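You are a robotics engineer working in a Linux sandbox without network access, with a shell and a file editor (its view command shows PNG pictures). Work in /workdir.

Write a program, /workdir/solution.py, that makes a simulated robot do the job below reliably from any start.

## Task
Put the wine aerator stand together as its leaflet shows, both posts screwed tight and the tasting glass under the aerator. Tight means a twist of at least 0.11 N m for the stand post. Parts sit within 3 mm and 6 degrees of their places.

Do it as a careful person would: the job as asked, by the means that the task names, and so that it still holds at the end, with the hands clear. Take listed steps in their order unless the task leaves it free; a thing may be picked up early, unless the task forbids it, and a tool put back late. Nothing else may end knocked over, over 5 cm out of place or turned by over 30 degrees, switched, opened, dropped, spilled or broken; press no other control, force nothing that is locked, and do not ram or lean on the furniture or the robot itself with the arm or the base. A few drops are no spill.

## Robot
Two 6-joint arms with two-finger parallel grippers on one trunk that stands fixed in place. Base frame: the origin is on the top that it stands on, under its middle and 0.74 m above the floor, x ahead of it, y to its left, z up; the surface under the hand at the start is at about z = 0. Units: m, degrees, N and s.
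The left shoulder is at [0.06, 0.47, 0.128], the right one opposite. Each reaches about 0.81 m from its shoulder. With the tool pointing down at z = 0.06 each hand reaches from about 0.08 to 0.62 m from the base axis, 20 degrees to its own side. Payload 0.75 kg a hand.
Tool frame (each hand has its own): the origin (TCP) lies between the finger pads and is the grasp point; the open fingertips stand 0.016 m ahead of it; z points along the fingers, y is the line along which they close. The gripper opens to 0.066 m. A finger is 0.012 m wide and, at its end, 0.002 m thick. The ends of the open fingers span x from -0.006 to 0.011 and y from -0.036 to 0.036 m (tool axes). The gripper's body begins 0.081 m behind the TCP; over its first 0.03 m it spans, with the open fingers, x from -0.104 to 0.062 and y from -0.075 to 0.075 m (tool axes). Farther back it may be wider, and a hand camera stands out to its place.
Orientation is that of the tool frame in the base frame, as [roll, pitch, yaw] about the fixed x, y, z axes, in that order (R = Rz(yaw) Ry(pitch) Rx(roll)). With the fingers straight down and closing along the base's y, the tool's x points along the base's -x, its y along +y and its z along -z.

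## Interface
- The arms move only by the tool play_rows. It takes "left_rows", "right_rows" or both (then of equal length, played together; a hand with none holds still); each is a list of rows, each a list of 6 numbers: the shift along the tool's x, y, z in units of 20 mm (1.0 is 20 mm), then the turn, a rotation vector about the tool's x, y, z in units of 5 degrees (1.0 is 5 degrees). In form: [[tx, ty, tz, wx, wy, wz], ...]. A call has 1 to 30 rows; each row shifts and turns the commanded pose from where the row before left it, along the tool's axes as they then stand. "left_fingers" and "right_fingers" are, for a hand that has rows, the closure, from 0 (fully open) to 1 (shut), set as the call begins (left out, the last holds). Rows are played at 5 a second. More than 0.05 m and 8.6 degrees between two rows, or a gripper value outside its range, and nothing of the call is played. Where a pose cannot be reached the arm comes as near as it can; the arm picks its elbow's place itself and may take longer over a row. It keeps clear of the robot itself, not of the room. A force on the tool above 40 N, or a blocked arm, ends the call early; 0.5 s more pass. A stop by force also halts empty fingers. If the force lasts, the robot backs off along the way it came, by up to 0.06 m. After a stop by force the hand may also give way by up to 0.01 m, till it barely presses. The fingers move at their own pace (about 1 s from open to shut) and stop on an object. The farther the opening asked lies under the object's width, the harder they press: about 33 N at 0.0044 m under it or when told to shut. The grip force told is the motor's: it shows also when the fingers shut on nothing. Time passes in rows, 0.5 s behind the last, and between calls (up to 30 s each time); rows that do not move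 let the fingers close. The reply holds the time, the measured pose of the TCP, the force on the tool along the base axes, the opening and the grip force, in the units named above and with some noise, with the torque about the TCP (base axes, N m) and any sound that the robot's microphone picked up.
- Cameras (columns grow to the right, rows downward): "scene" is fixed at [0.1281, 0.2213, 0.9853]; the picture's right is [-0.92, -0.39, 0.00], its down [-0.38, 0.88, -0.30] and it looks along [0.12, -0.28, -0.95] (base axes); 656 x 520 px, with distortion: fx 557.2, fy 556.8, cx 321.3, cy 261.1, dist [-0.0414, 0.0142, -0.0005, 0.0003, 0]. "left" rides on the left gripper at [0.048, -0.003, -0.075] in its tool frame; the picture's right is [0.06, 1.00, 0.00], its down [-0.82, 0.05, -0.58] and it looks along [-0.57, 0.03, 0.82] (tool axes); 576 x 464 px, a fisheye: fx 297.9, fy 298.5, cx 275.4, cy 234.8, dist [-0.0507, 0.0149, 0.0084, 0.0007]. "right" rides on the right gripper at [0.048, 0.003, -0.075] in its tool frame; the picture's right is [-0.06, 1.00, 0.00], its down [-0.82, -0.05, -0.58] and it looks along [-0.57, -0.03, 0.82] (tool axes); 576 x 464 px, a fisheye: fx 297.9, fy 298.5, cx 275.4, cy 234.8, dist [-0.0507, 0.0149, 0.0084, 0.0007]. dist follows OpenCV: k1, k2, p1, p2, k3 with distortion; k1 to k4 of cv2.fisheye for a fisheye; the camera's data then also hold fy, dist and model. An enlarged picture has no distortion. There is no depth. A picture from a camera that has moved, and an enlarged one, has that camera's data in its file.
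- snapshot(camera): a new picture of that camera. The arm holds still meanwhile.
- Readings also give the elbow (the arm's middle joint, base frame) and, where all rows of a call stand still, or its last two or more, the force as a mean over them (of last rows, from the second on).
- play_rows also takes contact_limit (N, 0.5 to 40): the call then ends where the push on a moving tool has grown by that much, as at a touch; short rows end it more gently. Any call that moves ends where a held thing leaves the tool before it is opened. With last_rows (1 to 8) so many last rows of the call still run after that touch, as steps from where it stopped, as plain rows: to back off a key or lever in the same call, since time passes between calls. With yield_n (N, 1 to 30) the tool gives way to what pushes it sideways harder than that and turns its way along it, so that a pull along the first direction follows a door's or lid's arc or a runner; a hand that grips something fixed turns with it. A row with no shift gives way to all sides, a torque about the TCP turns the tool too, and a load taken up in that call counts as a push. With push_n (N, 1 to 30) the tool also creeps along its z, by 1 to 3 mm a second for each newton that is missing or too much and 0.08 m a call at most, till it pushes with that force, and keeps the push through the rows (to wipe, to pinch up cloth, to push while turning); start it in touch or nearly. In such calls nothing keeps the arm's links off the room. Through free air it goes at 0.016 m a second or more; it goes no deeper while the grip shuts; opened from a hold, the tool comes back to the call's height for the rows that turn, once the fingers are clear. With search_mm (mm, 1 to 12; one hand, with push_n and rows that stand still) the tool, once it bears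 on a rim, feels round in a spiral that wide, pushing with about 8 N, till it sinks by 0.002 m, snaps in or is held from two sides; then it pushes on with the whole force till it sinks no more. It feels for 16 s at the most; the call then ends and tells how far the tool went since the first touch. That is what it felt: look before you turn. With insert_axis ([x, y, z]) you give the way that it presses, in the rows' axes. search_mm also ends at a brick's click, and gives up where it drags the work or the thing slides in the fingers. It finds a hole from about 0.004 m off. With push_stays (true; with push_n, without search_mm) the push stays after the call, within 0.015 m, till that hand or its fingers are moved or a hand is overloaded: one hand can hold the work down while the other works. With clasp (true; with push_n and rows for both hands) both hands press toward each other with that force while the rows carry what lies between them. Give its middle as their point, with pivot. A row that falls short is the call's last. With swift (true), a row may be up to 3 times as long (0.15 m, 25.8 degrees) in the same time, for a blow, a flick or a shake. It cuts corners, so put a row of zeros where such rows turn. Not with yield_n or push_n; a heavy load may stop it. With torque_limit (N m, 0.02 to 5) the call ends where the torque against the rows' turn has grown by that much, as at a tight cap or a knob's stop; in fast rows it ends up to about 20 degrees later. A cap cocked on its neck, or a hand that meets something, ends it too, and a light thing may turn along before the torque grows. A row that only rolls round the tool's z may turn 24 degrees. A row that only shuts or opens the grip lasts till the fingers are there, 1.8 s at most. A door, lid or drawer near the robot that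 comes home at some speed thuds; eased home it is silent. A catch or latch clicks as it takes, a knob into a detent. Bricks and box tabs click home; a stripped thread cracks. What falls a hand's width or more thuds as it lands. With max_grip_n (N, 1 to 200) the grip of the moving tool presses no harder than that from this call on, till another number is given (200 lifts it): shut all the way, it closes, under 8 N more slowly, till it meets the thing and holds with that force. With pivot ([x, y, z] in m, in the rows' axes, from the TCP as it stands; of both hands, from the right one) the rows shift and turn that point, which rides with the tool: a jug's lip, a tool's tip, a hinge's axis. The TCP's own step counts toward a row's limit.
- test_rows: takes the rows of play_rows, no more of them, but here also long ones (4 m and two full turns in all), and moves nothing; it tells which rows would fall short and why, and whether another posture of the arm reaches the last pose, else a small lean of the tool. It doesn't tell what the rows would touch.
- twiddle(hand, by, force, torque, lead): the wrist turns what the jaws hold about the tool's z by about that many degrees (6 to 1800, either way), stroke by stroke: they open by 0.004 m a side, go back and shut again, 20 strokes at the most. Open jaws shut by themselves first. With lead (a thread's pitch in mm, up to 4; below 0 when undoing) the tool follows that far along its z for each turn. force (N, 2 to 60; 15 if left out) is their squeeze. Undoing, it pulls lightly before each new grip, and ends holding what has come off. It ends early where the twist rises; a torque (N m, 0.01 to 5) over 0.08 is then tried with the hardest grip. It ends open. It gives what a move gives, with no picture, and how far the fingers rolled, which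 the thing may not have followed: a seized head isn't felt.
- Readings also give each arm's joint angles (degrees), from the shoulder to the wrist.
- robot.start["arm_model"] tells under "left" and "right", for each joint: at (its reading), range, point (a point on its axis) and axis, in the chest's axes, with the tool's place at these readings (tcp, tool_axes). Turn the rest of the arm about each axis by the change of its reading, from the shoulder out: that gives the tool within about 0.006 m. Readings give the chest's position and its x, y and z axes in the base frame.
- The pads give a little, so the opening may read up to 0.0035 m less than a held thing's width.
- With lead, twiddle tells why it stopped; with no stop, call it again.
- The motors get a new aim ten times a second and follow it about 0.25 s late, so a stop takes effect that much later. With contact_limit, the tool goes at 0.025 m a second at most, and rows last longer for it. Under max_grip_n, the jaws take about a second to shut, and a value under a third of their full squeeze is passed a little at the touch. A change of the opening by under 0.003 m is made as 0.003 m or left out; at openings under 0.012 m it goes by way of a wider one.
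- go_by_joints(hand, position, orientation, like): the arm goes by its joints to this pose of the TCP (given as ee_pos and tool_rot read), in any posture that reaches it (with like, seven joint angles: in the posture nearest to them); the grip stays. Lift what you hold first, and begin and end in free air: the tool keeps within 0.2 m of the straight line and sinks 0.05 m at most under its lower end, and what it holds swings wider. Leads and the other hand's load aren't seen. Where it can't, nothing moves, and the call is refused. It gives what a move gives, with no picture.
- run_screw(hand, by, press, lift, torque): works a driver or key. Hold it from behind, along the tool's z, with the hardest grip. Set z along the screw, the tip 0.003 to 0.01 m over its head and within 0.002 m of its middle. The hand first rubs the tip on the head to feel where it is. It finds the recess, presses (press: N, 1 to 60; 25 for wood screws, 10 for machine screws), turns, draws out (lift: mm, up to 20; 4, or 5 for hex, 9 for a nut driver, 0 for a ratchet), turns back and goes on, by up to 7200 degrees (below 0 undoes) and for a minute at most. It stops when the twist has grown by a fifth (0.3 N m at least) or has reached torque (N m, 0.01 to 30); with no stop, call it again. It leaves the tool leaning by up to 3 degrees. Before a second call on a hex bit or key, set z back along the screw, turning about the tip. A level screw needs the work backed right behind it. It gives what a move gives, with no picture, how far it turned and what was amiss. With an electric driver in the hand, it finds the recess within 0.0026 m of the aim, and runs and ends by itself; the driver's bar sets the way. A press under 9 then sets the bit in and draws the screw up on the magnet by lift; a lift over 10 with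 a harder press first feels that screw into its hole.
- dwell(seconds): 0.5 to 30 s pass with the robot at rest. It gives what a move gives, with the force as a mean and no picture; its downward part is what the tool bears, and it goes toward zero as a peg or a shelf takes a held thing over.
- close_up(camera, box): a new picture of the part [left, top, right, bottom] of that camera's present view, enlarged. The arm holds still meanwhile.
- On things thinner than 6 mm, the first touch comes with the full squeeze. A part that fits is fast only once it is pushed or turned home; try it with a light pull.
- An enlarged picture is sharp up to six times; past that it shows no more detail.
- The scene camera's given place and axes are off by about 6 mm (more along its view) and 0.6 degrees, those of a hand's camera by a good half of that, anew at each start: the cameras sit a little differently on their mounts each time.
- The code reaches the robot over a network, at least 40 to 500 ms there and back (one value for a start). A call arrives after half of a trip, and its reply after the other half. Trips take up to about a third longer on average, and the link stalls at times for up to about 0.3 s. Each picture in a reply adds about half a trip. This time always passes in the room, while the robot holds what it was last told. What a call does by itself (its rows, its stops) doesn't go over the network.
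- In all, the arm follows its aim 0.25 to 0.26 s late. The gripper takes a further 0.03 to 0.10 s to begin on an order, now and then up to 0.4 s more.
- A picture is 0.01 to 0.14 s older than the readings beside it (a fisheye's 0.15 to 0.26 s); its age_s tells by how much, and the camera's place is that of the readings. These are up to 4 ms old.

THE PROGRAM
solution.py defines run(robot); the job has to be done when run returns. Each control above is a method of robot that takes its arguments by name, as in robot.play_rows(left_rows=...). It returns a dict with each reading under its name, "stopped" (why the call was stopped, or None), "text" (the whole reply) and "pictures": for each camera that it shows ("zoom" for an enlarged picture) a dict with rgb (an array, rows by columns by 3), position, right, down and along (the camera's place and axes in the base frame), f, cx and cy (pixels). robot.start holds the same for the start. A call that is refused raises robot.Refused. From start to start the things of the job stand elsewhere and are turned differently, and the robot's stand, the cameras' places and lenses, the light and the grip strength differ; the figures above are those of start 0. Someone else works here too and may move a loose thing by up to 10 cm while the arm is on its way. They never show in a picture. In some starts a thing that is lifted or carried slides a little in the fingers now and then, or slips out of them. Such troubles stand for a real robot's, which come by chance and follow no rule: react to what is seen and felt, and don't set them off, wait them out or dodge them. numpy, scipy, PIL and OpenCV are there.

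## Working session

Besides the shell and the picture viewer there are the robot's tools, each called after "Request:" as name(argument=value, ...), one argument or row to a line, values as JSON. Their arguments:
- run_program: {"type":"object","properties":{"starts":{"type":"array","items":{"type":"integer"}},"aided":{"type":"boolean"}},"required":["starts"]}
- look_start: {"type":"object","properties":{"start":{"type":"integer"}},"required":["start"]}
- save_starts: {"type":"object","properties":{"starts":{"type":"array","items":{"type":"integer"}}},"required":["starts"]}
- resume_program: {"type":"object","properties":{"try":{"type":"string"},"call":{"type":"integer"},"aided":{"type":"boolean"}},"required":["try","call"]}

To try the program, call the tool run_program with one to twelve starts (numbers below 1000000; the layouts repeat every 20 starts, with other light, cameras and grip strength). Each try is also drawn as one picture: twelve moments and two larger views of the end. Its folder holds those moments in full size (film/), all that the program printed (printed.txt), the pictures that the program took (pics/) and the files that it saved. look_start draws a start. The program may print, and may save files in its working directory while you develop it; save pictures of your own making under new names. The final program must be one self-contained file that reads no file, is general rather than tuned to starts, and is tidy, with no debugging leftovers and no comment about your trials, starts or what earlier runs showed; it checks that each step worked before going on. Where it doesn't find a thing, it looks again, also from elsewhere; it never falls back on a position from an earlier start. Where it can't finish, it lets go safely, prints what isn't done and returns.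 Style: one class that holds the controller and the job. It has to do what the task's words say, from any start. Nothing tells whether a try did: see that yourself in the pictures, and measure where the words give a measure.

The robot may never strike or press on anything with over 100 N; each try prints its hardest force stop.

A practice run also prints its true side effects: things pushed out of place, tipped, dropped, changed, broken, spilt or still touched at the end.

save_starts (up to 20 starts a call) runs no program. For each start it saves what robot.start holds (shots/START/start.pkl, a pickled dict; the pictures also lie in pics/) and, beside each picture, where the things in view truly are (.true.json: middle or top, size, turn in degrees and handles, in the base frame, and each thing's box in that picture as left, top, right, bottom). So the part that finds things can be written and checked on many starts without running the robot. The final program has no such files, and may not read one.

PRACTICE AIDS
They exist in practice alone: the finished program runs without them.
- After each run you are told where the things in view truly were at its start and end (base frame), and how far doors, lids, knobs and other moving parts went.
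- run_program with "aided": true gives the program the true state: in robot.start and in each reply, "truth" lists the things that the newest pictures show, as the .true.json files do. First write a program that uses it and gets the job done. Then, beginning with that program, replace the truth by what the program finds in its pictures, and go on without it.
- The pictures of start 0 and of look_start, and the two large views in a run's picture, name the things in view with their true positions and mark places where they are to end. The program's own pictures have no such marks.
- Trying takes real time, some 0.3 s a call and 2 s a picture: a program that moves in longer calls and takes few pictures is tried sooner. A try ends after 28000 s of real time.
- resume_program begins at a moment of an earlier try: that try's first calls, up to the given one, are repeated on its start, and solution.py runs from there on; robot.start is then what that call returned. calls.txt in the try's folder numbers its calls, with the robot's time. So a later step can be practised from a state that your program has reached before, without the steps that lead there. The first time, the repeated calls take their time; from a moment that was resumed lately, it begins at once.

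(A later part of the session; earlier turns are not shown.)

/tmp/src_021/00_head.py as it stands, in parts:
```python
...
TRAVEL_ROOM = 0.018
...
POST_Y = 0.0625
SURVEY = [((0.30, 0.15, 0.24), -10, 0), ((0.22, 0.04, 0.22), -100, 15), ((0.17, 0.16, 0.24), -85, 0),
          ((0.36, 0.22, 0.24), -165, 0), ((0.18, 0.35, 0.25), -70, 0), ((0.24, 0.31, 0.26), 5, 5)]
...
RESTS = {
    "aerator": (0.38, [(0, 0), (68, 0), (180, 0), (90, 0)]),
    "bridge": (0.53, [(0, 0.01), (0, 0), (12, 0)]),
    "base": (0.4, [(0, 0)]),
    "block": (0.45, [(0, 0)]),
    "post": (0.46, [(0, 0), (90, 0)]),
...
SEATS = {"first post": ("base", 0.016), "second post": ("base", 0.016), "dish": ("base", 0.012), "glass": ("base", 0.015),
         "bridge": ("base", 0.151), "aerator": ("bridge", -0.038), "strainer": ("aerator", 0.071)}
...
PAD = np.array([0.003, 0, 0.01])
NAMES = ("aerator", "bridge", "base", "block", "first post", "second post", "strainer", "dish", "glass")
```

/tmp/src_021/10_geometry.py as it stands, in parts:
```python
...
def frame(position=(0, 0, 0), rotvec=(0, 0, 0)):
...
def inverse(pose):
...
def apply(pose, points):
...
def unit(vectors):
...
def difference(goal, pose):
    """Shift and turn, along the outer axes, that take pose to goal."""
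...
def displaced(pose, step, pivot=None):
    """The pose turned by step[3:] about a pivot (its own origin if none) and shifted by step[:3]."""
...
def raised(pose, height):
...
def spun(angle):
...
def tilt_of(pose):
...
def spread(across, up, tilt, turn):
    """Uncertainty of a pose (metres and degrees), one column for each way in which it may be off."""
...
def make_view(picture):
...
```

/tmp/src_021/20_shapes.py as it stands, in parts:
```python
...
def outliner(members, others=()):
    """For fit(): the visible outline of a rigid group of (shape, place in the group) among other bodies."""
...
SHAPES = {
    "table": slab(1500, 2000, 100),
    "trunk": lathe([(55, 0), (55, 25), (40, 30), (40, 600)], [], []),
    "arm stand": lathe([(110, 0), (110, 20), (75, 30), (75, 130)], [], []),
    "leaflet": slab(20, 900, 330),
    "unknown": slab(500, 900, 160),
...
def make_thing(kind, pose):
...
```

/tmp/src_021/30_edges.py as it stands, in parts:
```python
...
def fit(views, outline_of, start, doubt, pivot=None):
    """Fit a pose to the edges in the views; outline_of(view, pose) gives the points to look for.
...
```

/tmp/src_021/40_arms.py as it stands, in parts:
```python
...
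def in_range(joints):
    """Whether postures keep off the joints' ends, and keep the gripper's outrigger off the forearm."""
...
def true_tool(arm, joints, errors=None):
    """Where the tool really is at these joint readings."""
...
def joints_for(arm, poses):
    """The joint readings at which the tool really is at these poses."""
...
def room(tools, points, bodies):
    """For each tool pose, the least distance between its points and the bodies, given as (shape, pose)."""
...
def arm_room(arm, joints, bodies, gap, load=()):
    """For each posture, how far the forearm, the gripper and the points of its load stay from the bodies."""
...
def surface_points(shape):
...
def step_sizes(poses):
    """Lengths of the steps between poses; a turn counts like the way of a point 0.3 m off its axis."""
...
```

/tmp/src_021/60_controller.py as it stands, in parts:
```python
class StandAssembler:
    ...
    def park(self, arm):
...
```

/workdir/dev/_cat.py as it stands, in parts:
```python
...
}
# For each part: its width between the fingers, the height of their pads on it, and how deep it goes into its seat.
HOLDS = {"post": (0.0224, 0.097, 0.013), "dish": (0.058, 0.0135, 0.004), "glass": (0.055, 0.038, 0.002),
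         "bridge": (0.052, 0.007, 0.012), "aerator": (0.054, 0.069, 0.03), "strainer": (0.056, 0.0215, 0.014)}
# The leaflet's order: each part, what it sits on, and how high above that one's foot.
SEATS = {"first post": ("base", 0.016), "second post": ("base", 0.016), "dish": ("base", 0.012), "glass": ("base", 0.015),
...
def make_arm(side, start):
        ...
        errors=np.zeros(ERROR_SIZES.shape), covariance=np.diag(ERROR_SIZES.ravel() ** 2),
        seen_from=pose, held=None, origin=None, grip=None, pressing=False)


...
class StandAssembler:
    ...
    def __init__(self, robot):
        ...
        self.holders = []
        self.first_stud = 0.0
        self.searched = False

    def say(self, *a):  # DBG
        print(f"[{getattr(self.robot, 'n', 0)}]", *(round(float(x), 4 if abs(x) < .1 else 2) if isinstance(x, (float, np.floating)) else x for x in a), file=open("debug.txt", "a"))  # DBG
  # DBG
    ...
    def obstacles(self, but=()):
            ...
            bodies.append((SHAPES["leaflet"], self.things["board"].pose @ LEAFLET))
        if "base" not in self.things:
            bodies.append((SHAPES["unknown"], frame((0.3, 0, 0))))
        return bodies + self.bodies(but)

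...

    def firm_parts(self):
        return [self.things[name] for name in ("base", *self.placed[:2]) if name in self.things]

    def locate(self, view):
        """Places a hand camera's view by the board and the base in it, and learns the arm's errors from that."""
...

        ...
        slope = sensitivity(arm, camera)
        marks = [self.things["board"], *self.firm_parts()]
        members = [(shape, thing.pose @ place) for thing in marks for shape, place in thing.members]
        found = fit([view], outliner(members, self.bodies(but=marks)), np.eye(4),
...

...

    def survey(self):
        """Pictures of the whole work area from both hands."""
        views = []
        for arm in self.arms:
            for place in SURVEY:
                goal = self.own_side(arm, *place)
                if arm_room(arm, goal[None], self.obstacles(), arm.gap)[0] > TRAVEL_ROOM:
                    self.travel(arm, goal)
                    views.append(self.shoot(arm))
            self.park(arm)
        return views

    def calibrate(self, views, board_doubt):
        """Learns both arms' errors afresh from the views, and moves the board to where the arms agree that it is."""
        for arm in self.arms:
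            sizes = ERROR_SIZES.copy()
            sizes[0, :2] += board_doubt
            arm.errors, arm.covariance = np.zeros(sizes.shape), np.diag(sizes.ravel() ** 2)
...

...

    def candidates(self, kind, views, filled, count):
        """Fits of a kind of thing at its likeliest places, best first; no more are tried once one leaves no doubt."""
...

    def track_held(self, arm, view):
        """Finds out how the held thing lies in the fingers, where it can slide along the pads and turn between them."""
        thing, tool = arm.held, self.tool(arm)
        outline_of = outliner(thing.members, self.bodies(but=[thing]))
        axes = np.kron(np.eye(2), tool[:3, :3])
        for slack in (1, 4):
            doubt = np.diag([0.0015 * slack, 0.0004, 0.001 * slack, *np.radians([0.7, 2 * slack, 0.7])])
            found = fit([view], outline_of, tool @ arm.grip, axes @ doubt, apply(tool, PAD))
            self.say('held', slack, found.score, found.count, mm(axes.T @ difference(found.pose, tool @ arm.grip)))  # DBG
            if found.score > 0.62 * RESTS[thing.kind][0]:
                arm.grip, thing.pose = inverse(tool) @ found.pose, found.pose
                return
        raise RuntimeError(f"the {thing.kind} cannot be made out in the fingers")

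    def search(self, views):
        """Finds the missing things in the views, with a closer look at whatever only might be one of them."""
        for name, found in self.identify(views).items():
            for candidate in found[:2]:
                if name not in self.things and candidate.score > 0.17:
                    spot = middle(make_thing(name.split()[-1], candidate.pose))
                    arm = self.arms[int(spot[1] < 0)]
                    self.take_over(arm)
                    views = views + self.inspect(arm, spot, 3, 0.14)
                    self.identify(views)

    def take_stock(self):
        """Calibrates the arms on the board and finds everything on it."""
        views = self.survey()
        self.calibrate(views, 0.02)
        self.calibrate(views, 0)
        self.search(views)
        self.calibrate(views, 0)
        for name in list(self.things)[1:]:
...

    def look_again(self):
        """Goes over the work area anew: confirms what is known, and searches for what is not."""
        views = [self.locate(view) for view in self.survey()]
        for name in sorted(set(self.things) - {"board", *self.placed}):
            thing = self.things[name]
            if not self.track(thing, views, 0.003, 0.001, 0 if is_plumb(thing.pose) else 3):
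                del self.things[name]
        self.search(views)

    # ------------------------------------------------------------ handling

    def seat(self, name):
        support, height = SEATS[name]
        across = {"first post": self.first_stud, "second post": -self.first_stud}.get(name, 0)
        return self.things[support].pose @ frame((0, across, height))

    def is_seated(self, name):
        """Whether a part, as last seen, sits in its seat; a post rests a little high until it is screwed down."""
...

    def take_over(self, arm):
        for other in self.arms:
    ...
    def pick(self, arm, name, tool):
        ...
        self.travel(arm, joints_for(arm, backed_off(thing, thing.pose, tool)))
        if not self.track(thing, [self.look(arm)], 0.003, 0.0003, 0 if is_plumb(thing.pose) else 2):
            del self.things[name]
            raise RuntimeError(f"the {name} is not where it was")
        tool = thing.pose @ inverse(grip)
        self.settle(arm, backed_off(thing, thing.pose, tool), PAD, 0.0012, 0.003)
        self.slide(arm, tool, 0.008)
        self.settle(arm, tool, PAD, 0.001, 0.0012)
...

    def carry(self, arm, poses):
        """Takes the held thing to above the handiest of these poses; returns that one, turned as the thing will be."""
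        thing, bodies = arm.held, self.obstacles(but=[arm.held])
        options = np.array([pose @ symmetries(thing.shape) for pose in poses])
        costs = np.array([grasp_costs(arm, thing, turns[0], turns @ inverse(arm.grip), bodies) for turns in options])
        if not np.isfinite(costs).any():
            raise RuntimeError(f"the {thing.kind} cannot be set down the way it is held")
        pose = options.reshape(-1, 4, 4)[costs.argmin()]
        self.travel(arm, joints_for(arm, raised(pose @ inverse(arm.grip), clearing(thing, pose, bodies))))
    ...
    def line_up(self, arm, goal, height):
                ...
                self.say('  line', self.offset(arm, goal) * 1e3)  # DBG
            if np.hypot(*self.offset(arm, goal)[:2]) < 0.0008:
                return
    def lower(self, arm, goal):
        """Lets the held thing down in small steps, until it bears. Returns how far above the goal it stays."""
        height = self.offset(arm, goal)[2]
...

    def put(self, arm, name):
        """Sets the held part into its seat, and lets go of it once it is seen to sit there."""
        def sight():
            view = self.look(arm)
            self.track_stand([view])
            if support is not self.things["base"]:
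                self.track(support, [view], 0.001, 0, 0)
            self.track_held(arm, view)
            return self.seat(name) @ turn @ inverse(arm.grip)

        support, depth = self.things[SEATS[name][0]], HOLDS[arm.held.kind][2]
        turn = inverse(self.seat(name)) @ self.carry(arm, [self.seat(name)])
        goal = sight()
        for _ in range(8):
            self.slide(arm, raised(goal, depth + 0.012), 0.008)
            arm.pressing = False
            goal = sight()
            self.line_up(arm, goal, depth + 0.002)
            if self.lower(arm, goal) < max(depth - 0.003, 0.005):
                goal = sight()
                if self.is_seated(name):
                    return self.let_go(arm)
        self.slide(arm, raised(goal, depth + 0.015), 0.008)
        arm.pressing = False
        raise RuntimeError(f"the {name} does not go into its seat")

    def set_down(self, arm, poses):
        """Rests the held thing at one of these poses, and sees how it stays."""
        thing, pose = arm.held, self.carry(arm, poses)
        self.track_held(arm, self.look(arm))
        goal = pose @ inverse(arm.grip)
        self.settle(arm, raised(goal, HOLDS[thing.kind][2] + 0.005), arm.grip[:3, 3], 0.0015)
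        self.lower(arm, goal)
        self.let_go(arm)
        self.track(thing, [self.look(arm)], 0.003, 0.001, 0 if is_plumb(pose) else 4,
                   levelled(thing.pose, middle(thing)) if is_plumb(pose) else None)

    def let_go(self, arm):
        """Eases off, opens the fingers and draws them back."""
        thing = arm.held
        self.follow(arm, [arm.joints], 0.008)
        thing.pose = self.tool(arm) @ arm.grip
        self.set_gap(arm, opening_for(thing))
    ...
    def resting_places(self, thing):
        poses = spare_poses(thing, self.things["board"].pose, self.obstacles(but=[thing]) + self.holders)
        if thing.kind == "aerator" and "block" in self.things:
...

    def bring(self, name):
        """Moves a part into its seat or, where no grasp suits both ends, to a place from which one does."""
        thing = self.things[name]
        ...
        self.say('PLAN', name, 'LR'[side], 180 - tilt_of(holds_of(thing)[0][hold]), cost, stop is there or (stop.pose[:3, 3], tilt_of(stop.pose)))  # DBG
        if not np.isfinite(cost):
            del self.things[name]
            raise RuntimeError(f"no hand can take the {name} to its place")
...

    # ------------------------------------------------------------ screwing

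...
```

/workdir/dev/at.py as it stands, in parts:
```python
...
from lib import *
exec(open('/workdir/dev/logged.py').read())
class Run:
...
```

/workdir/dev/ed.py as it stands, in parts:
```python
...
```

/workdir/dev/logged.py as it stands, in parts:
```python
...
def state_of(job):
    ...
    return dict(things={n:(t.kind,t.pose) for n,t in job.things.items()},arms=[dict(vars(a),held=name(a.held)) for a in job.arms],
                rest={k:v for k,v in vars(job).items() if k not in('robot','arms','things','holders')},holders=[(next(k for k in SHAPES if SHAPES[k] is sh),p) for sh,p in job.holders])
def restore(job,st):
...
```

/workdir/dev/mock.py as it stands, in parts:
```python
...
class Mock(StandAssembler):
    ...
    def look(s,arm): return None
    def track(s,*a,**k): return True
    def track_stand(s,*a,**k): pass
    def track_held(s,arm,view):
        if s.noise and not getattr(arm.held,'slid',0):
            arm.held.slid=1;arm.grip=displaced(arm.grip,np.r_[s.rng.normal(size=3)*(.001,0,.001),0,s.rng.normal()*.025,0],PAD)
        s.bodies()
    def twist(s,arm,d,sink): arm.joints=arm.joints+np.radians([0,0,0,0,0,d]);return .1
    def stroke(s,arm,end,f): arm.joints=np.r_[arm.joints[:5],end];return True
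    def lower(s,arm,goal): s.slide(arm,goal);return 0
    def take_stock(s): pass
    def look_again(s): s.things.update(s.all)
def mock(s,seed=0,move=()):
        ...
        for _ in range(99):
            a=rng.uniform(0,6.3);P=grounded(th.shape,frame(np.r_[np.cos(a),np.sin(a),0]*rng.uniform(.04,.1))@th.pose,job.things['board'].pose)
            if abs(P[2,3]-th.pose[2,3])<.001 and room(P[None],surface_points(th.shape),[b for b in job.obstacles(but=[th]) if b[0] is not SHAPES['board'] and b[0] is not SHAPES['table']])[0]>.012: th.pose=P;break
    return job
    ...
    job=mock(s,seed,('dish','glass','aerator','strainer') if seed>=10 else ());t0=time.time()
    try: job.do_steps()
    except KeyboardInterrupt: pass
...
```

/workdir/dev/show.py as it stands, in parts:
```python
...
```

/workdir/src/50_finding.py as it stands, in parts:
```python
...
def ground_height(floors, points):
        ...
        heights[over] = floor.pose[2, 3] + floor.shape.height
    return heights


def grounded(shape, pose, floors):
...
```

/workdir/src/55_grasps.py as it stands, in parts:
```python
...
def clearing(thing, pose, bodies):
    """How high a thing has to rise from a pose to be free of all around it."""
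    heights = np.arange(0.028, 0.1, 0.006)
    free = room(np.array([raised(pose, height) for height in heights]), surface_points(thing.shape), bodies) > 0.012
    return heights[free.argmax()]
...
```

```bash
cd /workdir/dev && python3 - <<'E'
from ed import *
rep('60','''        self.first_stud = 0.0
        self.searched = False
''','''        self.first_stud = 0.0
        self.surveys = 0
        self.searched = False
        self.trouble = None
''')
rep('60','''        if "base" not in self.things:
            bodies.append((SHAPES["unknown"]''','''        if not self.holders:
            bodies.append((SHAPES["unknown"]''')
swap('60','    def firm_parts','    def locate','''    def known(self, *names):
        return [self.things[name] for name in names if name in self.things]

    def missing(self):
        return [name for name in NAMES if name not in self.things and name not in self.placed]

    def due(self):
        return next((name for name in SEATS if name not in self.placed), None)

    def lose(self, name):
        """Gives a thing up, to be searched for; the base takes along what stands on it. Returns the error to raise."""
        for lost in [name, *(self.placed if name == "base" else [])]:
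            self.things.pop(lost, None)
        return RuntimeError(f"the {name} is not where it should be")

    def free_arm(self, point):
        """The empty hand nearest to a point, with the other one out of its way."""
        arm = min(self.arms, key=lambda arm: (bool(arm.held), np.linalg.norm(arm.shoulder - point)))
        self.take_over(arm)
        return arm

''')
rep('60','''        marks = [self.things["board"], *self.firm_parts()]
''','''        marks = self.known("board", "base", *self.placed[:2])
''')
swap('60','    def survey','    def calibrate(','''    def survey(self):
        """Pictures of the whole work area from the empty hands; from other places each time."""
        views, rng = [], np.random.default_rng(self.surveys)
        for arm in self.arms:
            for position, heading, lean in [] if arm.held else SURVEY:
                x, y, turn = rng.uniform(-1, 1, 3) * (0.04, 0.04, 25) * (self.surveys > 0)
                goals = np.array([self.own_side(arm, np.add(position, (x, y, z)), heading + turn, lean)
                                  for z in (0, 0.04, 0.08)])
                goals = goals[in_range(goals) & (arm_room(arm, goals, self.obstacles(), arm.gap) > TRAVEL_ROOM)]
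                if len(goals):
                    self.travel(arm, goals[0])
                    views.append(self.shoot(arm))
            self.park(arm)
        self.surveys += 1
        return views

''')
swap('60','    def candidates','    def track(','''    def candidates(self, name, views, filled, floors, count):
        """Fits of a thing at its likeliest places, best first; no more are tried once one leaves no doubt."""
        thing, found = make_thing(name.split()[-1], np.eye(4)), []
        sure, rests = RESTS[thing.kind]
        others = [body for body in self.obstacles() if body[0] is not SHAPES["unknown"]]
        if name == self.due() and self.first_stud and "base" in self.things:
            found.append(self.refit(thing, views, 0.003, 0.003, 4, self.seat(name)))
        for tilt, perch in rests:
            for pose in guesses(thing.shape, tilt, perch, filled[..., int(name == "aerator")], floors, others, count):
                if found and found[-1].score > sure:
                    return found[-1:]
                doubt = (0.003, 7) if tilt % 180 else (0.0012, 1)
                result = self.refit(thing, views, 0.007, *doubt, pose)
                if result.score > 0.55 * sure:
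                    again = self.refit(thing, views, 0.007 if result.score < sure else 0.002, *doubt, result.pose)
                    sunk = (grounded(thing.shape, again.pose, floors) - again.pose)[2, 3]
                    result = again if abs(sunk + perch) < 0.005 else result
                result.score *= 0.85 if tilt == 180 else 1
                found.append(result)
        return sorted(found, key=lambda result: -result.score)

    def adopt(self, name, pose, views):
        """Takes in a thing that has been found; the base brings along what was put on it."""
        thing = self.things[name] = make_thing(name.split()[-1], pose)
        if is_plumb(pose):
            thing.pose = self.refit(thing, views, 0.001, 0.001, 0, levelled(pose, middle(thing))).pose
        if name == "base":
            thing.pose = thing.pose @ spun(np.pi * (thing.pose[1, 1] < 0))
            for part in self.placed:
                self.things[part] = make_thing(part.split()[-1], self.seat(part))

    def identify(self, views):
        """Takes in the missing things that the views show beyond doubt. Returns the candidates for the others."""
        doubtful = {}
        for count in (3, 5, 12):
            if not self.missing():
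                break
            floors = self.known("board", "base")
            filled = vote(views, floors, self.obstacles())
            for name in self.missing():
                found = doubtful[name] = self.candidates(name, views, filled, floors, count)
                if found and found[0].score > RESTS[name.split()[-1]][0] * (0.85 if count == 12 else 1):
                    self.adopt(name, doubtful.pop(name)[0].pose, views)
        return doubtful

    def track_stand(self, views, across=0.0015):
        """Follows the base, which lies loose, with all that stands on it. False if the views show it to be gone."""
        base, group = self.things["base"], self.known("base", *self.placed)
        members = [(shape, inverse(base.pose) @ thing.pose @ place) for thing in group for shape, place in thing.members]
        outline_of = outliner(members, self.bodies(but=group))
        found = fit(views, outline_of, base.pose, spread(across, 0, 0, 600 * across))
        self.say('stand', found.score, found.count, mm(difference(found.pose, base.pose)))  # DBG
        if found.count < 50:
            return True
        if found.score < 0.2:
            starts = [displaced(base.pose, np.r_[0, 0, 0, 0, 0, turn], apply(base.pose, (0, y, 0)))
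                      for y in (-POST_Y, POST_Y) for turn in np.radians([0, -10, -20, -30])]
            wide = max((fit(views, outline_of, start, spread(0.006, 0, 0, 4)) for start in starts),
                       key=lambda result: result.score * (result.count > 80))
            self.say('stand wide', wide.score, wide.count, mm(difference(wide.pose, base.pose)))  # DBG
            found = wide if wide.score * (wide.count > 80) > max(0.19, 1.4 * found.score) else found
        if found.score < 0.13:
            return False
        motion = found.pose @ inverse(base.pose)
        for thing in group[1:]:
            thing.pose = motion @ thing.pose
        base.pose = found.pose
        return True

''')
swap('60','    def track_held','    def take_stock','''    def track_held(self, arm, view):
        """Finds out how the held thing lies in the fingers, where it can slide down the pads and swing between them."""
        def attempt(slack, swing=0, drop=0):
            start = frame(PAD + drop * unit(tool[2, :3] * (-1, 0, -1)), (0, np.radians(swing), 0)) @ frame(-PAD)
            doubt = np.diag([0.0015 * slack, 0.0004, 0.001 * slack, *np.radians([0.7, 2 * slack, 0.7])])
            return fit([view], outline_of, tool @ start @ arm.grip, np.kron(np.eye(2), tool[:3, :3]) @ doubt,
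                       apply(tool, PAD))

        thing, tool = arm.held, self.tool(arm)
        outline_of, found = outliner(thing.members, self.bodies(but=[thing])), None
        for swings in [0], [-45, -30, -15, 15, 30, 45]:
            found = found or attempt(1)
            other = max((attempt(2, swing, drop) for swing in swings for drop in (0, 0.007, 0.014, 0.021)),
                        key=lambda result: result.score * result.count ** 0.5)
            self.say('held', found.score, found.count, other.score, other.count, *(mm(np.kron(np.eye(2), tool[:3, :3]).T @ difference(f.pose, tool @ arm.grip)) for f in (found, other)))  # DBG
            if other.score * other.count ** 0.5 > 1.15 * found.score * found.count ** 0.5:
                found = other
            if found.score > 0.62 * RESTS[thing.kind][0]:
                arm.grip, thing.pose = inverse(tool) @ found.pose, found.pose
                return True
        return False

    def search(self, views):
        """Finds the missing things in the views, with a closer look at whatever only might be one of them."""
        for name, found in self.identify(views).items():
            for candidate in found[:2]:
                if name not in self.things and candidate.score > 0.17:
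                    spot = middle(make_thing(name.split()[-1], candidate.pose))
                    views = views + self.inspect(self.free_arm(spot), spot, 3, 0.14)
                    self.identify(views)

''')
swap('60','    def look_again','    # ------------------------------------------------------------ handling','''    def look_again(self):
        """Goes over the work area anew: confirms what is known, and searches for what is not."""
        views = [self.locate(view) for view in self.survey()]
        if "base" in self.things and not self.track_stand(views, 0.003):
            self.lose("base")
        for name in sorted(set(self.things) - {"board", "base", *self.placed[:-1]}):
            thing = self.things[name]
            if any(thing is arm.held for arm in self.arms):
                continue
            seen = self.track(thing, views, 0.003, 0.001, 0 if is_plumb(thing.pose) else 3)
            if name in self.placed and not (seen and self.is_seated(name)):
                self.placed.remove(name)
            if not seen:
                self.lose(name)
        self.search(views)

''')
swap('60','    def is_seated','    def take_over','''    def in_seat(self, name):
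        return inverse(self.seat(name)) @ self.things[name].pose

    def is_seated(self, name):
        """Whether a part, as last seen, sits in its seat."""
        thing, pose = self.things[name], self.in_seat(name)
        self.say('SEAT', name, pose[:3, 3] * 1e3, tilt_of(pose), np.degrees(np.arctan2(pose[1, 0], pose[0, 0])))  # DBG
        across, up, tilt = LIMITS.get(thing.kind, (0.003, 0.003, 3))
        return np.hypot(*pose[:2, 3]) < across and abs(pose[2, 3]) < up and tilt_of(pose) < tilt \\
            and (thing.shape.round or abs(pose[1, 0]) < 0.05)

''')
swap('60','''        if not self.track(thing, [self.look(arm)], 0.003, 0.0003''','''        self.settle(arm, backed_off(thing, thing.pose, tool), PAD''','''        if not self.track(thing, [self.look(arm)], 0.003, 0.0003, 0 if is_plumb(thing.pose) else 2):
            raise self.lose(name)
        tool, bodies = thing.pose @ inverse(grip), self.obstacles(but=[thing])
        if np.isinf(grasp_costs(arm, thing, thing.pose, tool[None], bodies)[0]):
            raise RuntimeError(f"the {name} cannot be taken that way")
''')
swap('60','''            del self.things[name]
            raise RuntimeError(f"the fingers did not close''','    def carry','''            raise self.lose(name)
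        height = clearing(thing, thing.pose, bodies)
        arm.held, arm.grip = thing, inverse(self.tool(arm)) @ thing.pose
        arm.grip[1, 3] -= apply(arm.grip, (0, 0, HOLDS[thing.kind][1]))[1]
        self.slide(arm, raised(self.tool(arm), height), 0.008)
        if not self.track_held(arm, self.look(arm)):
            raise RuntimeError(f"the {name} cannot be made out in the fingers")

''')
rep('60','''        thing, bodies = arm.held, self.obstacles(but=[arm.held])
        options = np.array([pose @ symmetries(thing.shape) for pose in poses])
''','''        self.take_over(arm)
        thing, bodies = arm.held, self.obstacles(but=[arm.held])
        options = [pose @ symmetries(thing.shape) for pose in poses]
''')
rep('60','''options.reshape(-1, 4, 4)[costs.argmin()]''','''np.vstack(options)[costs.argmin()]''')
rep('60','''            if np.hypot(*self.offset(arm, goal)[:2]) < 0.0008:''','''            if np.hypot(*self.offset(arm, goal)[:2]) < HOLDS[arm.held.kind][3]:''')
rep('60','''until it bears. Returns how far above the goal it stays."""''','''until it bears."""''')
rep('60','''                break
        return height
''','''                return
''')
swap('60','    def put(','    def let_go','''    def put(self, arm, name):
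        """Sets the held part into its seat, and lets go of it once it is seen to sit there."""
        def sight():
            view = self.look(arm)
            if not self.track_stand([view]) and not arm.pressing:
                raise self.lose("base")
            if support != "base":
                self.track(self.things[support], [view], 0.001, 0, 0)
            if not self.track_held(arm, view):
                raise RuntimeError(f"the {name} cannot be made out in the fingers")
            return self.seat(name) @ turn @ inverse(arm.grip)

        support, depth = SEATS[name][0], HOLDS[arm.held.kind][2]
        for _ in range(3):
            grip = arm.grip
            turn = inverse(self.seat(name)) @ self.carry(arm, [self.seat(name)])
            goal = sight()
            if step_sizes(np.array([grip, arm.grip]))[0] < 0.012:
                break
        for _ in range(12):
            self.slide(arm, raised(goal, depth + 0.012), 0.008)
            arm.pressing = False
            goal = sight()
            self.line_up(arm, goal, depth + 0.002)
            self.lower(arm, goal)
            goal = sight()
            if self.is_seated(name):
                break
        else:
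            raise RuntimeError(f"the {name} does not go into its seat")
        self.let_go(arm)
        view = self.look(arm)
        self.track_stand([view])
        if not self.track(self.things[name], [view], 0.0015, 0.0007, 1.5):
            raise self.lose(name)

    def set_down(self, arm, poses):
        """Rests the held thing at one of these poses, and sees how it stays."""
        thing, pose = arm.held, self.carry(arm, poses)
        self.track_held(arm, self.look(arm))
        goal = pose @ inverse(arm.grip)
        self.settle(arm, raised(goal, HOLDS[thing.kind][2] + 0.005), arm.grip[:3, 3], 0.0015)
        self.lower(arm, goal)
        self.let_go(arm)
        if not self.track(thing, [self.look(arm)], 0.003, 0.001, 0 if is_plumb(pose) else 4,
                          levelled(thing.pose, middle(thing)) if is_plumb(pose) else None):
            self.lose(self.due())

''')
rep('60','''spare_poses(thing, self.things["board"].pose, ''','''spare_poses(thing, self.things["board"], ''')
rep('60','''    def bring(self, name):
        """Moves a part into its seat or, where no grasp suits both ends, to a place from which one does."""''',
'''    def fetch(self, name):
        """Takes up a part for its seat or, where no grasp suits both ends, moves it to a place from which one does."""''')
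swap('60','''        if not np.isfinite(cost):
            del self''','    # ------------------------------------------------------------ screwing','''        if np.isinf(cost):
            self.lose(name)
            raise RuntimeError(f"no hand can take the {name} to its place")
        self.pick(self.arms[side], name, here.tools[side, hold])
        if stop is not there:
            self.set_down(self.arms[side], [stop.pose])

''')
swap('60','''        def sight():
            view = self.look(arm)
            self.track_stand([view], 0.003)''',None,'''        def sight():
            view = self.look(arm)
            if not self.track_stand([view], 0.003):
                raise self.lose("base")
            if not self.track(post, [view], 0.001, 0.002, 0.3, self.seat(name)):
                raise self.lose(name)

        post = self.things[name]
        arm = self.free_arm(post.pose[:3, 3])
        rolls = [roll for roll in np.radians(np.arange(-145, 146, 5)) if in_range(rolled(arm, grasp(), roll))]
        if not rolls:
            raise RuntimeError(f"no hand reaches over the {name}")
        self.set_gap(arm, opening_for(post))
        self.travel(arm, rolled(arm, backed_off(post, post.pose, grasp()), rolls[0] + 0.5))
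        sight()
        self.slide(arm, true_tool(arm, rolled(arm, grasp(), rolls[0] + 0.5)), 0.008)
        friction = np.mean([self.twist(arm, 10, 0) for _ in range(5)])
        tight_strokes = 0
        for _ in range(10):
            self.follow(arm, [rolled(arm, grasp(), rolls[0])], 0.04)
            sight()
            if tight_strokes >= (1 if self.in_seat(name)[2, 3] < 0.0023 else 2):
                break
            self.settle(arm, true_tool(arm, rolled(arm, grasp(), rolls[0])), PAD * (0, 0, 1), 0.0008, 0.004)
            self.set_gap(arm, 0)
            tight_strokes += has_hold(arm, post) and self.stroke(arm, rolls[-1], friction)
            self.set_gap(arm, opening_for(post))
        self.slide(arm, backed_off(post, post.pose, self.tool(arm)), 0.008)
        if not tight_strokes or not self.is_seated(name):
            raise RuntimeError(f"the {name} does not get tight")
        post.pose = self.seat(name)

    # ------------------------------------------------------------ the job

    def advance(self):
        """Does the next thing that the leaflet asks for, or first looks for what is missing."""
        if not self.holders:
            return self.take_stock()
        self.searched = bool(set(self.missing()) - {"block"}) and not self.searched
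        if self.searched:
            return self.look_again()
        name = self.due()
        for needed in "base", name:
            if needed not in self.things:
                raise RuntimeError(f"the {needed} is nowhere to be seen")
        if not self.first_stud:
            self.first_stud = -np.copysign(POST_Y, self.in_seat(name)[1, 3])
        if not self.is_seated(name) and not any(arm.held for arm in self.arms):
            self.fetch(name)
        for arm in self.arms:
            if arm.held:
                self.put(arm, name)
        if name in self.things and self.is_seated(name):
            if self.things[name].kind == "post":
                self.screw(name)
            self.placed.append(name)

    def unload(self, arm, anywhere):
        """Leaves the held part in its seat or on a free patch; it is kept while the base is being searched for."""
        thing, has_base = arm.held, "base" in self.things
        thing.pose = self.tool(arm) @ arm.grip
        if has_base and self.is_seated(self.due()):
            return self.let_go(arm)
        if anywhere:
            self.lower(arm, grounded(thing.shape, thing.pose, self.known("board", "base")) @ inverse(arm.grip))
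            return self.let_go(arm)
        for _ in range(2 if has_base else 6):
            lifted = joints_for(arm, raised(self.tool(arm), 0.018))
            if in_range(lifted):
                self.follow(arm, [lifted], 0.008)
            arm.pressing = False
        if has_base:
            self.track_held(arm, self.look(arm))
            self.set_down(arm, self.resting_places(thing))

    def clear_hands(self, anywhere):
        for arm in sorted(self.arms, key=lambda arm: not arm.held):
            self.play(arm, [[0.0] * 6] * 3)
            if arm.held and arm.gap < 0.006:
                arm.held, arm.pressing = None, False
                self.lose(self.due())
            if arm.held:
                self.unload(arm, anywhere)
            if not arm.held and arm.gap < 0.03:
                self.set_gap(arm, 0.04)
            self.park(arm)

    def attempt(self, step, *arguments):
        """Runs a step, and tells whether it went through."""
        try:
            step(*arguments)
        except (RuntimeError, self.robot.Refused) as error:
            self.trouble = error
            self.say('TROUBLE', error)  # DBG
            return False
        return True

    def recover(self):
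        """Brings the hands out of the way. If a held part finds no proper place, it is rested on what is below it."""
        return any(self.attempt(self.clear_hands, anywhere) for anywhere in (False, False, True, True))

    def check_stand(self):
        """Looks the stand over from several sides, and strikes out the parts that are not seen in their seats."""
        centre = apply(self.things["base"].pose, (0, 0, 0.09))
        views = self.inspect(self.free_arm(centre), centre, 3, 0.17)
        self.track_stand(views)
        self.placed = [name for name in self.placed
                       if self.track(self.things[name], views, 0.001, 0.001, 1) and self.is_seated(name)]

    def work(self):
        self.things["board"] = make_thing("board", find_board(make_view(self.robot.start["pictures"]["scene"])).pose)
        for _ in range(32):
            if not self.due() or not (self.attempt(self.advance) or self.recover()):
                break
        if not self.due() and self.attempt(self.check_stand):
            self.trouble = "seen out of place at the last look"
        self.recover()
        if any(arm.held for arm in self.arms):
            self.attempt(self.clear_hands, True)
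        undone = [name for name in SEATS if name not in self.placed]
        print(f"Not done: {', '.join(undone)} ({self.trouble})." if undone else "The stand is put together.")
''')
rep('40','held=None, origin=None, grip','held=None, grip')
rep('00','''# For each part: its width between the fingers, the height of their pads on it, and how deep it goes into its seat.
HOLDS = {"post": (0.0224, 0.097, 0.013), "dish": (0.058, 0.0135, 0.004), "glass": (0.055, 0.038, 0.002),
         "bridge": (0.052, 0.007, 0.012), "aerator": (0.054, 0.069, 0.03), "strainer": (0.056, 0.0215, 0.014)}
''','''# For each part: its width between the fingers, the height of their pads on it, its way into its seat, its play there.
HOLDS = {"post": (0.0224, 0.097, 0.013, 0.0008), "dish": (0.058, 0.0135, 0.004, 0.0008),
         "glass": (0.055, 0.038, 0.002, 0.0008), "bridge": (0.052, 0.007, 0.012, 0.0011),
         "aerator": (0.054, 0.069, 0.03, 0.0015), "strainer": (0.056, 0.0215, 0.014, 0.0015)}
# How far off its seat (across, up, degrees) a seated part may be seen; a post rests high until it is screwed down.
LIMITS = {"post": (0.006, 0.0085, 6), "glass": (0.002, 0.003, 3)}
''')
rep('55','''    heights = np.arange(0.028, 0.1, 0.006)
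    free = room(np.array([raised(pose, height) for height in heights]), surface_points(thing.shape), bodies) > 0.012''',
'''    heights = np.arange(0.034, 0.1, 0.006)
    free = room(np.array([raised(pose, height) for height in heights]), surface_points(thing.shape), bodies) > 0.014''')
s=open('mock.py').read()
s=s.replace("job.things['board'].pose)\n            if abs","[job.things['board']])\n            if abs").replace("def track_stand(s,*a,**k): pass","def track_stand(s,*a,**k): return True").replace("        s.bodies()\n","        s.bodies();return True\n")
s=s.replace("    try: job.do_steps()","    try:\n        for _ in range(32):\n            if not job.due() or not (job.attempt(job.advance) or job.recover()): break\n        job.check_stand();job.recover()")
s=s.replace("    def lower(s,arm,goal): s.slide(arm,goal);return 0","    def lower(s,arm,goal): s.slide(arm,goal)")
open('mock.py','w').write(s)
s=open('logged.py').read()
s=s.replace("if k not in('robot','arms','things','holders')","if k not in('robot','arms','things','holders','trouble')")
open('logged.py','w').write(s)
E
export OMP_NUM_THREADS=1; (python3 mock.py 0 2 > /tmp/m0.txt &  python3 mock.py 1 2 > /tmp/m1.txt; wait); sort -n /tmp/m0.txt /tmp/m1.txt | cut -c1-260
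```

```text
 0 16s ok fir L20 0.1 | sec L0 0.0 | dis L0 0.7 | gla R0 0.2 | bri R20 0.1 | aer R30 0.6 | str R20 0.9
 1 14s ok fir L20 0.1 | sec L0 0.0 | dis R0 0.7 | gla L50 1.5 | bri R20 0.1 | aer L20 0.2 | str R20 0.9
 2 15s ok fir L20 0.1 | sec L0 0.0 | dis L0 0.7 | gla L0 0.2 | bri R10 0.1 | aer R20 0.1 | str R20 0.8
 3 17s ok fir L20 0.1 | sec L0 0.0 | dis L0 0.7 | gla L0 0.2 | bri R20 0.1 | aer L20 0.2 | str R20 0.9
 4 26s ok fir L30 0.2 | sec L10 0.0 | (range [ -60.   40.   33.    0.  106. -145.]) | dis R30 via [ 0.43 -0.09]/0 2.6 | (range [ -51.   29.   46.    0.  105. -121.]) | dis R0 0.7 | gla L50 1.7 | bri R0 0.0 | aer R10 0.1 | str R10 0.8
 5 21s ok fir L20 0.1 | sec L0 0.0 | dis L0 0.7 | gla L0 0.2 | bri R20 0.1 | aer L20 0.2 | str R20 0.9
 6 14s ok fir L30 0.2 | sec L10 0.0 | (range [ -60.   40.   33.    0.  106. -145.]) | dis R0 0.7 | (range [ -51.   29.   46.    0.  105. -121.]) | gla R0 0.2 | bri R0 0.0 | aer R10 0.1 | str R10 0.8
 7 18s ok fir L20 0.1 | sec L0 0.0 | dis L0 0.7 | gla L0 0.2 | bri R20 0.1 | aer R20 0.2 | str R20 0.9
 8 14s ok fir L20 0.1 | sec L0 0.0 | dis L0 0.7 | gla L0 0.2 | bri R20 0.1 | aer L20 0.2 | str R20 0.9
 9 18s ok fir L20 0.1 | sec L0 0.0 | dis R50 2.3 | gla L0 0.2 | bri R10 0.1 | aer R20 0.2 | str R20 0.9
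10 21s ok fir L30 0.2 | sec L10 0.0 | (range [ -60.   40.   33.    0.  106. -145.]) | dis R20 via [ 0.43 -0.09]/0 2.2 | (range [ -51.   29.   46.    0.  106. -121.]) | dis R0 0.7 | gla R0 0.2 | bri R0 0.0 | aer R10 0.1 | str R10 0.8
11 16s ok fir L20 0.1 | sec L0 0.0 | dis L0 0.7 | gla R0 0.2 | bri R20 0.1 | aer R20 0.2 | str R20 0.9
12 30s ok fir L30 0.2 | sec L10 0.0 | (range [ -60.   40.   34.    0.  106. -145.]) | dis R20 via [ 0.43 -0.09]/0 2.3 | (range [ -51.   29.   46.    0.  105. -121.]) | dis R0 0.7 | gla L40 via [ 0.43 -0.09]/0 2.1 | gla R0 0.2 | bri R0 0.0 | aer R10 0.1 | str R
13 17s ok fir L20 0.1 | sec L0 0.0 | dis L0 0.7 | gla L0 0.2 | bri R20 0.1 | aer R20 0.2 | str R20 0.9
14 16s ok fir L20 0.1 | sec L0 0.0 | dis R0 0.7 | gla L0 0.2 | bri R20 0.1 | aer R20 0.2 | str L20 0.8
15 14s ok fir L10 0.0 | (range [  60.   40.   34.    0.  106. -145.]) | sec L0 0.0 | (range [  52.   30.   44.    0.  106. -121.]) | dis L0 0.7 | gla L0 0.2 | bri R30 0.3 | aer R30 0.4 | str R30 1.1
16 55s ok fir L20 0.1 | sec L0 0.0 | dis L0 0.7 | gla R90 via [ 0.26 -0.28]/78 4.2 | gla R30 via [0.17 0.16]/0 2.0 | gla L0 0.2 | bri R10 0.1 | aer L20 0.1 | str R20 0.9
17 15s ok fir L20 0.1 | sec L0 0.0 | dis R0 0.7 | gla L0 0.2 | bri R20 0.1 | aer R20 0.4 | str R20 0.9
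18 15s ok fir L20 0.1 | sec L0 0.0 | dis L0 0.7 | gla L0 0.2 | bri R20 0.1 | aer R20 0.2 | str R20 0.9
19 17s ok fir L20 0.1 | sec L0 0.0 | dis L0 0.7 | gla L0 0.2 | bri R20 0.1 | aer R20 0.2 | str R20 0.9
```

```bash
cd /workdir/dev && python3 - <<'E'
from ed import *
rep('60','''        self.slide(arm, backed_off(post, post.pose, self.tool(arm)), 0.008)
        if not tight_strokes''','''        self.follow(arm, [rolled(arm, grasp(), rolls[0] + 0.5)], 0.04)
        self.slide(arm, backed_off(post, post.pose, self.tool(arm)), 0.008)
        if not tight_strokes''')
E
cat > t18.py <<'E'
"""re-run track_stand / track_held on logged looks with the present code"""
from at import *
for run in sys.argv[1:]:
    R=Run(run);S={};H={};odd=[]
    for i in R.shots(40,720):
        st=R.states.get(i)
        if not st or 'base' not in st['things'] or i-1 not in R.states: continue
        job=R.job(i-1);job.surveys=1;v=R.view(i,job);arm=v.arm;log=[];job.say=lambda *a:log.append(a);job.locate(v)
        name=job.due()
        if not name: continue
        tr=R.truth(i)
        if np.linalg.norm(job.tool(arm)[:2,3]-job.things['base'].pose[:2,3])<.09:
            b0=job.things['base'].pose;ok=job.track_stand([v]);d=mm(difference(job.things['base'].pose,b0))
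            S.setdefault(name+('+' if arm.held else ''),[]).append((log[0][1],log[0][2],np.hypot(*d[:2])))
            if not ok or len(log)>1 or np.hypot(*d[:2])>2.5: odd.append(f'{i} stand {ok} {[(round(l[1],2),l[2]) for l in log]} {d[[0,1,5]]}')
        if arm.held:
            log.clear();g=arm.grip;ok=job.track_held(arm,v);l=log[0];m=middle(arm.held)
            cs=[c for k,c,t in tr if k==arm.held.kind];e=(min((c-m for c in cs),key=np.linalg.norm)*1e3).round() if cs else None
            H.setdefault(arm.held.kind,[]).append((l[1],l[3]*l[4]**.5/(l[1]*l[2]**.5+1e-9),l[2]))
            if not ok or len(log)>1 or H[arm.held.kind][-1][1]>1.15: odd.append(f'{i} held {arm.held.kind} {ok} {l[1]:.2f}/{l[2]} {l[3]:.2f}/{l[4]} {l[6][[0,2,4]]} true {e}')
    print(run,'stand',' '.join(f'{k[:3]}{k[-1]}:{np.min(x,0)[0]:.2f}/{np.min(x,0)[1]:.0f}/{np.max(x,0)[2]:.1f}' for k,x in S.items()))
    print('   held',' '.join(f'{k[:3]}:{np.min(x,0)[0]:.2f}/{np.min(x,0)[2]:.0f}/{np.max(x,0)[1]:.2f}' for k,x in H.items()))
    print('  ',*odd[:8],sep='\n     ')
E
export OMP_NUM_THREADS=1; (python3 t18.py 021_start{0,1,8,9} > /tmp/m0.txt &  python3 t18.py 021_start{11,12,16} > /tmp/m1.txt; wait); cat /tmp/m0.txt /tmp/m1.txt | cut -c1-300
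```

```text
021_start0 stand fir+:0.31/120/0.2 firt:0.33/156/2.2 sec+:0.21/111/0.5 sect:0.27/170/0.6 dis+:0.41/222/0.1 dish:0.48/340/0.0 gla+:0.37/494/0.1 glas:0.49/724/0.0 bri+:0.45/110/0.2 brie:0.43/201/0.5 aer+:0.42/65/0.3 aerr:0.47/90/0.4 str+:0.32/396/1.4 strr:0.35/516/1.4
   held pos:0.56/144/1.00 dis:0.57/140/1.00 gla:0.48/105/1.02 bri:0.46/161/1.00 aer:0.56/142/1.01 str:0.43/150/1.00
  
021_start1 stand fir+:0.35/126/0.3 firt:0.33/157/2.4 sec+:0.29/122/0.3 sect:0.29/179/1.1 dis+:0.46/243/0.0 dish:0.53/361/0.0 gla+:0.42/371/0.9 glas:0.50/584/0.1 bri+:0.63/91/0.1 brie:0.50/219/0.0 aer+:0.47/77/0.4 aerr:0.46/158/0.6 str+:0.37/406/2.5 strr:0.44/488/1.2
   held pos:0.55/144/1.00 dis:0.57/142/1.00 gla:0.26/127/1.55 bri:0.43/166/1.03 aer:0.63/135/1.00 str:0.45/149/1.00
  
     387 held glass True 0.31/154 0.48/153 [ 5.68  2.54 -0.87] true [-2.  0. -1.]
     590 stand True [(0.37, 438)] [-2.08 -1.41  0.52]
021_start8 stand fir+:0.32/138/0.6 firt:0.34/166/2.0 sec+:0.28/149/0.4 sect:0.27/188/0.6 dis+:0.46/258/0.2 dish:0.49/329/0.0 gla+:0.48/510/0.1 glas:0.55/722/0.0 bri+:0.46/86/0.1 brie:0.63/117/0.2 aer+:0.43/80/0.7 aerr:0.36/154/0.1 str+:0.33/268/0.5 strr:0.32/391/2.2
   held pos:0.53/142/1.00 dis:0.54/141/1.00 gla:0.48/115/1.03 bri:0.43/169/1.00 aer:0.57/135/1.00 str:0.59/149/1.00
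  
021_start9 stand fir+:0.27/133/0.4 firt:0.29/165/4.0 sec+:0.22/148/0.9 sect:0.21/181/1.1 dis+:0.44/249/0.0 dish:0.48/317/0.0 gla+:0.32/510/0.0 glas:0.41/691/0.0 bri+:0.55/104/0.3 brie:0.54/192/0.0 aer+:0.01/34/35.2
   held pos:0.42/145/1.00 dis:0.51/132/1.00 gla:0.43/117/1.01 bri:0.43/159/1.02 aer:0.58/129/1.01
  
     190 stand True [(0.31, 283)] [-2.38 -3.22 -1.2 ]
     539 stand True [(0.05, 182), (0.4, 184)] [-20.89   1.51   0.69]
     588 stand True [(0.11, 214), (0.4, 242)] [-20.74   1.22   0.61]
     617 stand False [(0.05, 154), (0.18, 194)] [0. 0. 0.]
     662 stand True [(0.04, 229), (0.24, 261)] [ 35.05  -3.54 -19.9 ]
     711 stand False [(0.04, 234), (0.19, 257)] [0. 0. 0.]
021_start11 stand fir+:0.34/134/0.3 firt:0.27/165/1.8 sec+:0.26/126/0.6 sect:0.32/174/1.3 dis+:0.50/256/0.1 dish:0.53/332/0.0 gla+:0.50/494/0.1 glas:0.57/685/0.0 bri+:0.50/83/0.4 brie:0.59/120/0.1 aer+:0.23/81/4.3 aerr:0.35/141/2.8 str+:0.26/304/2.3 strr:0.32/420/2.6
   held pos:0.50/146/1.00 dis:0.58/139/1.00 gla:0.52/102/1.00 bri:0.39/161/1.00 aer:0.57/134/1.01 str:0.50/149/1.00
  
     553 stand True [(0.23, 184)] [-4.33  0.21  1.56]
     571 stand True [(0.24, 82)] [-4.34  0.11  0.77]
     581 stand True [(0.35, 165)] [ 2.47 -1.28  0.61]
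     696 stand True [(0.32, 420)] [-1.91 -1.74 -0.24]
021_start12 stand fir+:0.24/74/0.3 firt:0.35/123/0.2 sec+:0.43/174/3.8 sect:0.33/182/3.8 dis+:0.48/263/0.1 dish:0.51/336/0.0 gla+:0.46/527/0.1 glas:0.50/700/0.0 bri+:0.54/174/0.3 brie:0.61/174/0.2 aer+:0.05/75/17.1
   held pos:0.61/151/1.00 dis:0.49/140/1.00 gla:0.12/96/5.28 bri:0.45/164/1.01 aer:0.47/130/1.41
  
     231 stand True [(0.46, 183)] [ 0.1  -3.    0.03]
     249 stand True [(0.47, 186)] [-0.06 -3.43 -0.08]
     263 stand True [(0.46, 186)] [ 0.05 -3.12 -0.03]
     282 stand True [(0.47, 187)] [-0.11 -3.82 -0.04]
     295 stand True [(0.48, 186)] [-0.12 -3.16 -0.09]
     362 stand True [(0.33, 227)] [-0.93  3.64  0.41]
     546 held glass True 0.12/96 0.58/105 [-19.25  20.75  -1.39] true [-2. -0. -0.]
     585 held glass True 0.29/124 0.50/122 [-2.25  5.35  0.81] true [ 3.  3. -0.]
021_start16 stand fir+:0.31/119/0.2 firt:0.28/148/2.2 sec+:0.34/140/0.4 sect:0.34/173/0.7 dis+:0.45/224/0.1 dish:0.51/337/0.0 gla+:0.36/484/0.8 glas:0.46/677/0.0 bri+:0.56/86/0.6 brie:0.56/163/0.1 aer+:0.14/35/11.1 aerr:0.31/147/3.2
   held pos:0.48/144/1.00 dis:0.58/140/1.00 gla:0.36/89/1.33 bri:0.42/161/1.02 aer:0.54/136/1.00
  
     378 held glass True 0.43/111 0.42/190 [-0.28 14.37  2.33] true [10.  2. 12.]
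     382 held glass True 0.36/111 0.37/189 [-1.95 12.93  0.84] true [ 6.  5. 10.]
     561 stand True [(0.19, 174), (0.43, 185)] [11.06  1.26  0.76]
     574 stand True [(0.14, 163), (0.45, 163)] [10.18 -0.59  0.61]
     653 stand True [(0.53, 209)] [ 3.    0.26 -2.66]
     689 stand True [(0.31, 147)] [-3.17 -0.41  1.42]
     701 stand True [(0.34, 199)] [-3.04 -0.26 -2.48]
```

```bash
cd /workdir/dev && python3 - <<'E'
from ed import *
rep('60','''                        key=lambda result: result.score * result.count ** 0.5)''','''                        key=lambda result: result.score * min(result.count, 80))''')
rep('60','''            if other.score * other.count ** 0.5 > 1.15 * found.score * found.count ** 0.5:''','''            if other.score * min(other.count, 80) > 1.15 * found.score * min(found.count, 80):''')
E
python3 show.py 021_start9 505 545 -a | grep -v "line\|lower" | head -24;  python3 show.py 021_start11 525 590 -a | grep -v "line\|lower" | head -30; python3 at.py 021_start11 537 553 571 581
```

```text
[505] at grasp [-0.41 -0.27 0.35 0.13 0.05 -0.37] 
[506] gap 0.053 
[509] held 1 0.59 169 [ 0.24 -0.03 -0.11 -0.06 -0.07 0.03] 
[513] stand 0.46 135 [ 0.1 -0.2 0. -0. -0. 0.1] 
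[513] track bridge 0.69 79 [-0.07 0.59 0. -0. 0. -0.08] 
[513] held 1 0.59 169 [ 0.69 0.16 0.41 -0.12 0.19 0.04] 
[516] stand 0.65 90 [ 0.72 0.49 0. -0. -0. 0.61] 
[516] track bridge 0.52 63 [-1.01 -0.46 0. -0. 0. -0.47] 
[516] held 1 0.6 169 [-0.11 -0.08 0.1 0.06 -0.04 -0.02] 
[537] stand 0.0 0 [0. 0. 0. 0. 0. 0.] 
[537] stand wide 0.72 44 [21.39 -1.03 0. 0. 0. -0.44] 
[537] track bridge 0.0215 60 [ 0.06 -0.07 0. -0. 0. -0.05] 
[537] held 1 0.68 139 [ 0.79 -0.06 -0.24 0.04 0.83 -0.02] 
[537] SEAT aerator [-19.94 2.11 0.78] 0.45 0.39 
[540] stand 0.0653 93 [-0.09 -0.02 0. -0. -0. 0.01] 
[540] stand wide 0.18 71 [-5.46 10.21 0. -0. -0. 2.43] 
[540] TROUBLE the base is not where it was 
[526] stand 0.43 90 [-0.02 0.31 0. 0. -0. 0.01] 
[526] track bridge 0.62 80 [-0.14 0.33 0. -0. 0. 0.2 ] 
[526] held 1 0.57 164 [ 0.03 -0.22 0.04 0.15 0.01 -0.05] 
[529] stand 0.4 81 [-0.16 0.2 0. -0. 0. -0.17] 
[529] track bridge 0.51 64 [ 0.21 -0.19 0. -0. -0. 0.06] 
[529] held 1 0.59 164 [ 0.04 0.03 -0.03 -0. 0.02 -0. ] 
[551] stand 0.17 39 [-0.37 -0.25 0. 0. -0. 0.16] 
[551] stand wide 0.41 45 [ 7.03 -0.86 0. 0. -0. 0.8 ] 
[551] track bridge 0.018 45 [ 0.49 -0.08 0. 0. 0. 0.14] 
[551] held 1 0.64 135 [ 0.84 -0.01 -0.28 0.02 0.86 -0.01] 
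[551] SEAT aerator [-5.54 1.23 0.61] 0.26 19.04 
[554] stand 0.24 86 [ 0.26 0.13 0. -0. 0. -0.21] 
[554] track bridge 0.0818 67 [ 0.52 -0.09 0. 0. 0. -0.01] 
[554] held 1 0.61 174 [ 0.29 -0.14 -0.17 0.08 0.18 -0.03] 
[572] stand 0.42 43 [-4.31 -0.03 0. 0. -0. 0.79] 
[572] track bridge 0.49 41 [-1.96 0.65 0. -0. -0. -0.76] 
[572] held 1 0.65 135 [ 0.24 0.04 -0.06 -0. 0.3 0. ] 
[572] SEAT aerator [0.75 0.87 0.78] 0.44 20.66 
[577] stand 0.32 59 [-2.64 1.52 0. -0. 0. -1.14] 
[577] track aerator 0.63 182 [ 0.13 0.41 -0.33 0.13 -0.52 -0. ] 
[577] SEAT aerator [ 3.47 -0.18 0.35] 0.2 21.8 
[577] SEAT aerator [ 3.47 -0.18 0.35] 0.2 21.8 
[577] PLAN aerator L 20.0 1.77 True 
[582] track aerator 0.62 182 [0.03 0.41 0.12 0. 0. 0. ] 
528 [('post', array([0.32, 0.06, 0.1 ]), 0), ('post', array([ 0.32, -0.06,  0.1 ]), 0), ('base', array([0.32, 0.  , 0.02]), 0)]
553 [('post', array([0.32, 0.06, 0.1 ]), 0), ('post', array([ 0.32, -0.06,  0.1 ]), 0), ('base', array([0.32, 0.  , 0.02]), 0)]
571 [('post', array([0.32, 0.06, 0.1 ]), 0), ('post', array([ 0.32, -0.06,  0.1 ]), 0), ('base', array([0.32, 0.  , 0.02]), 0)]
581 [('post', array([0.32, 0.06, 0.1 ]), 0), ('post', array([ 0.32, -0.06,  0.1 ]), 0), ('base', array([0.32, 0.  , 0.02]), 0)]
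```

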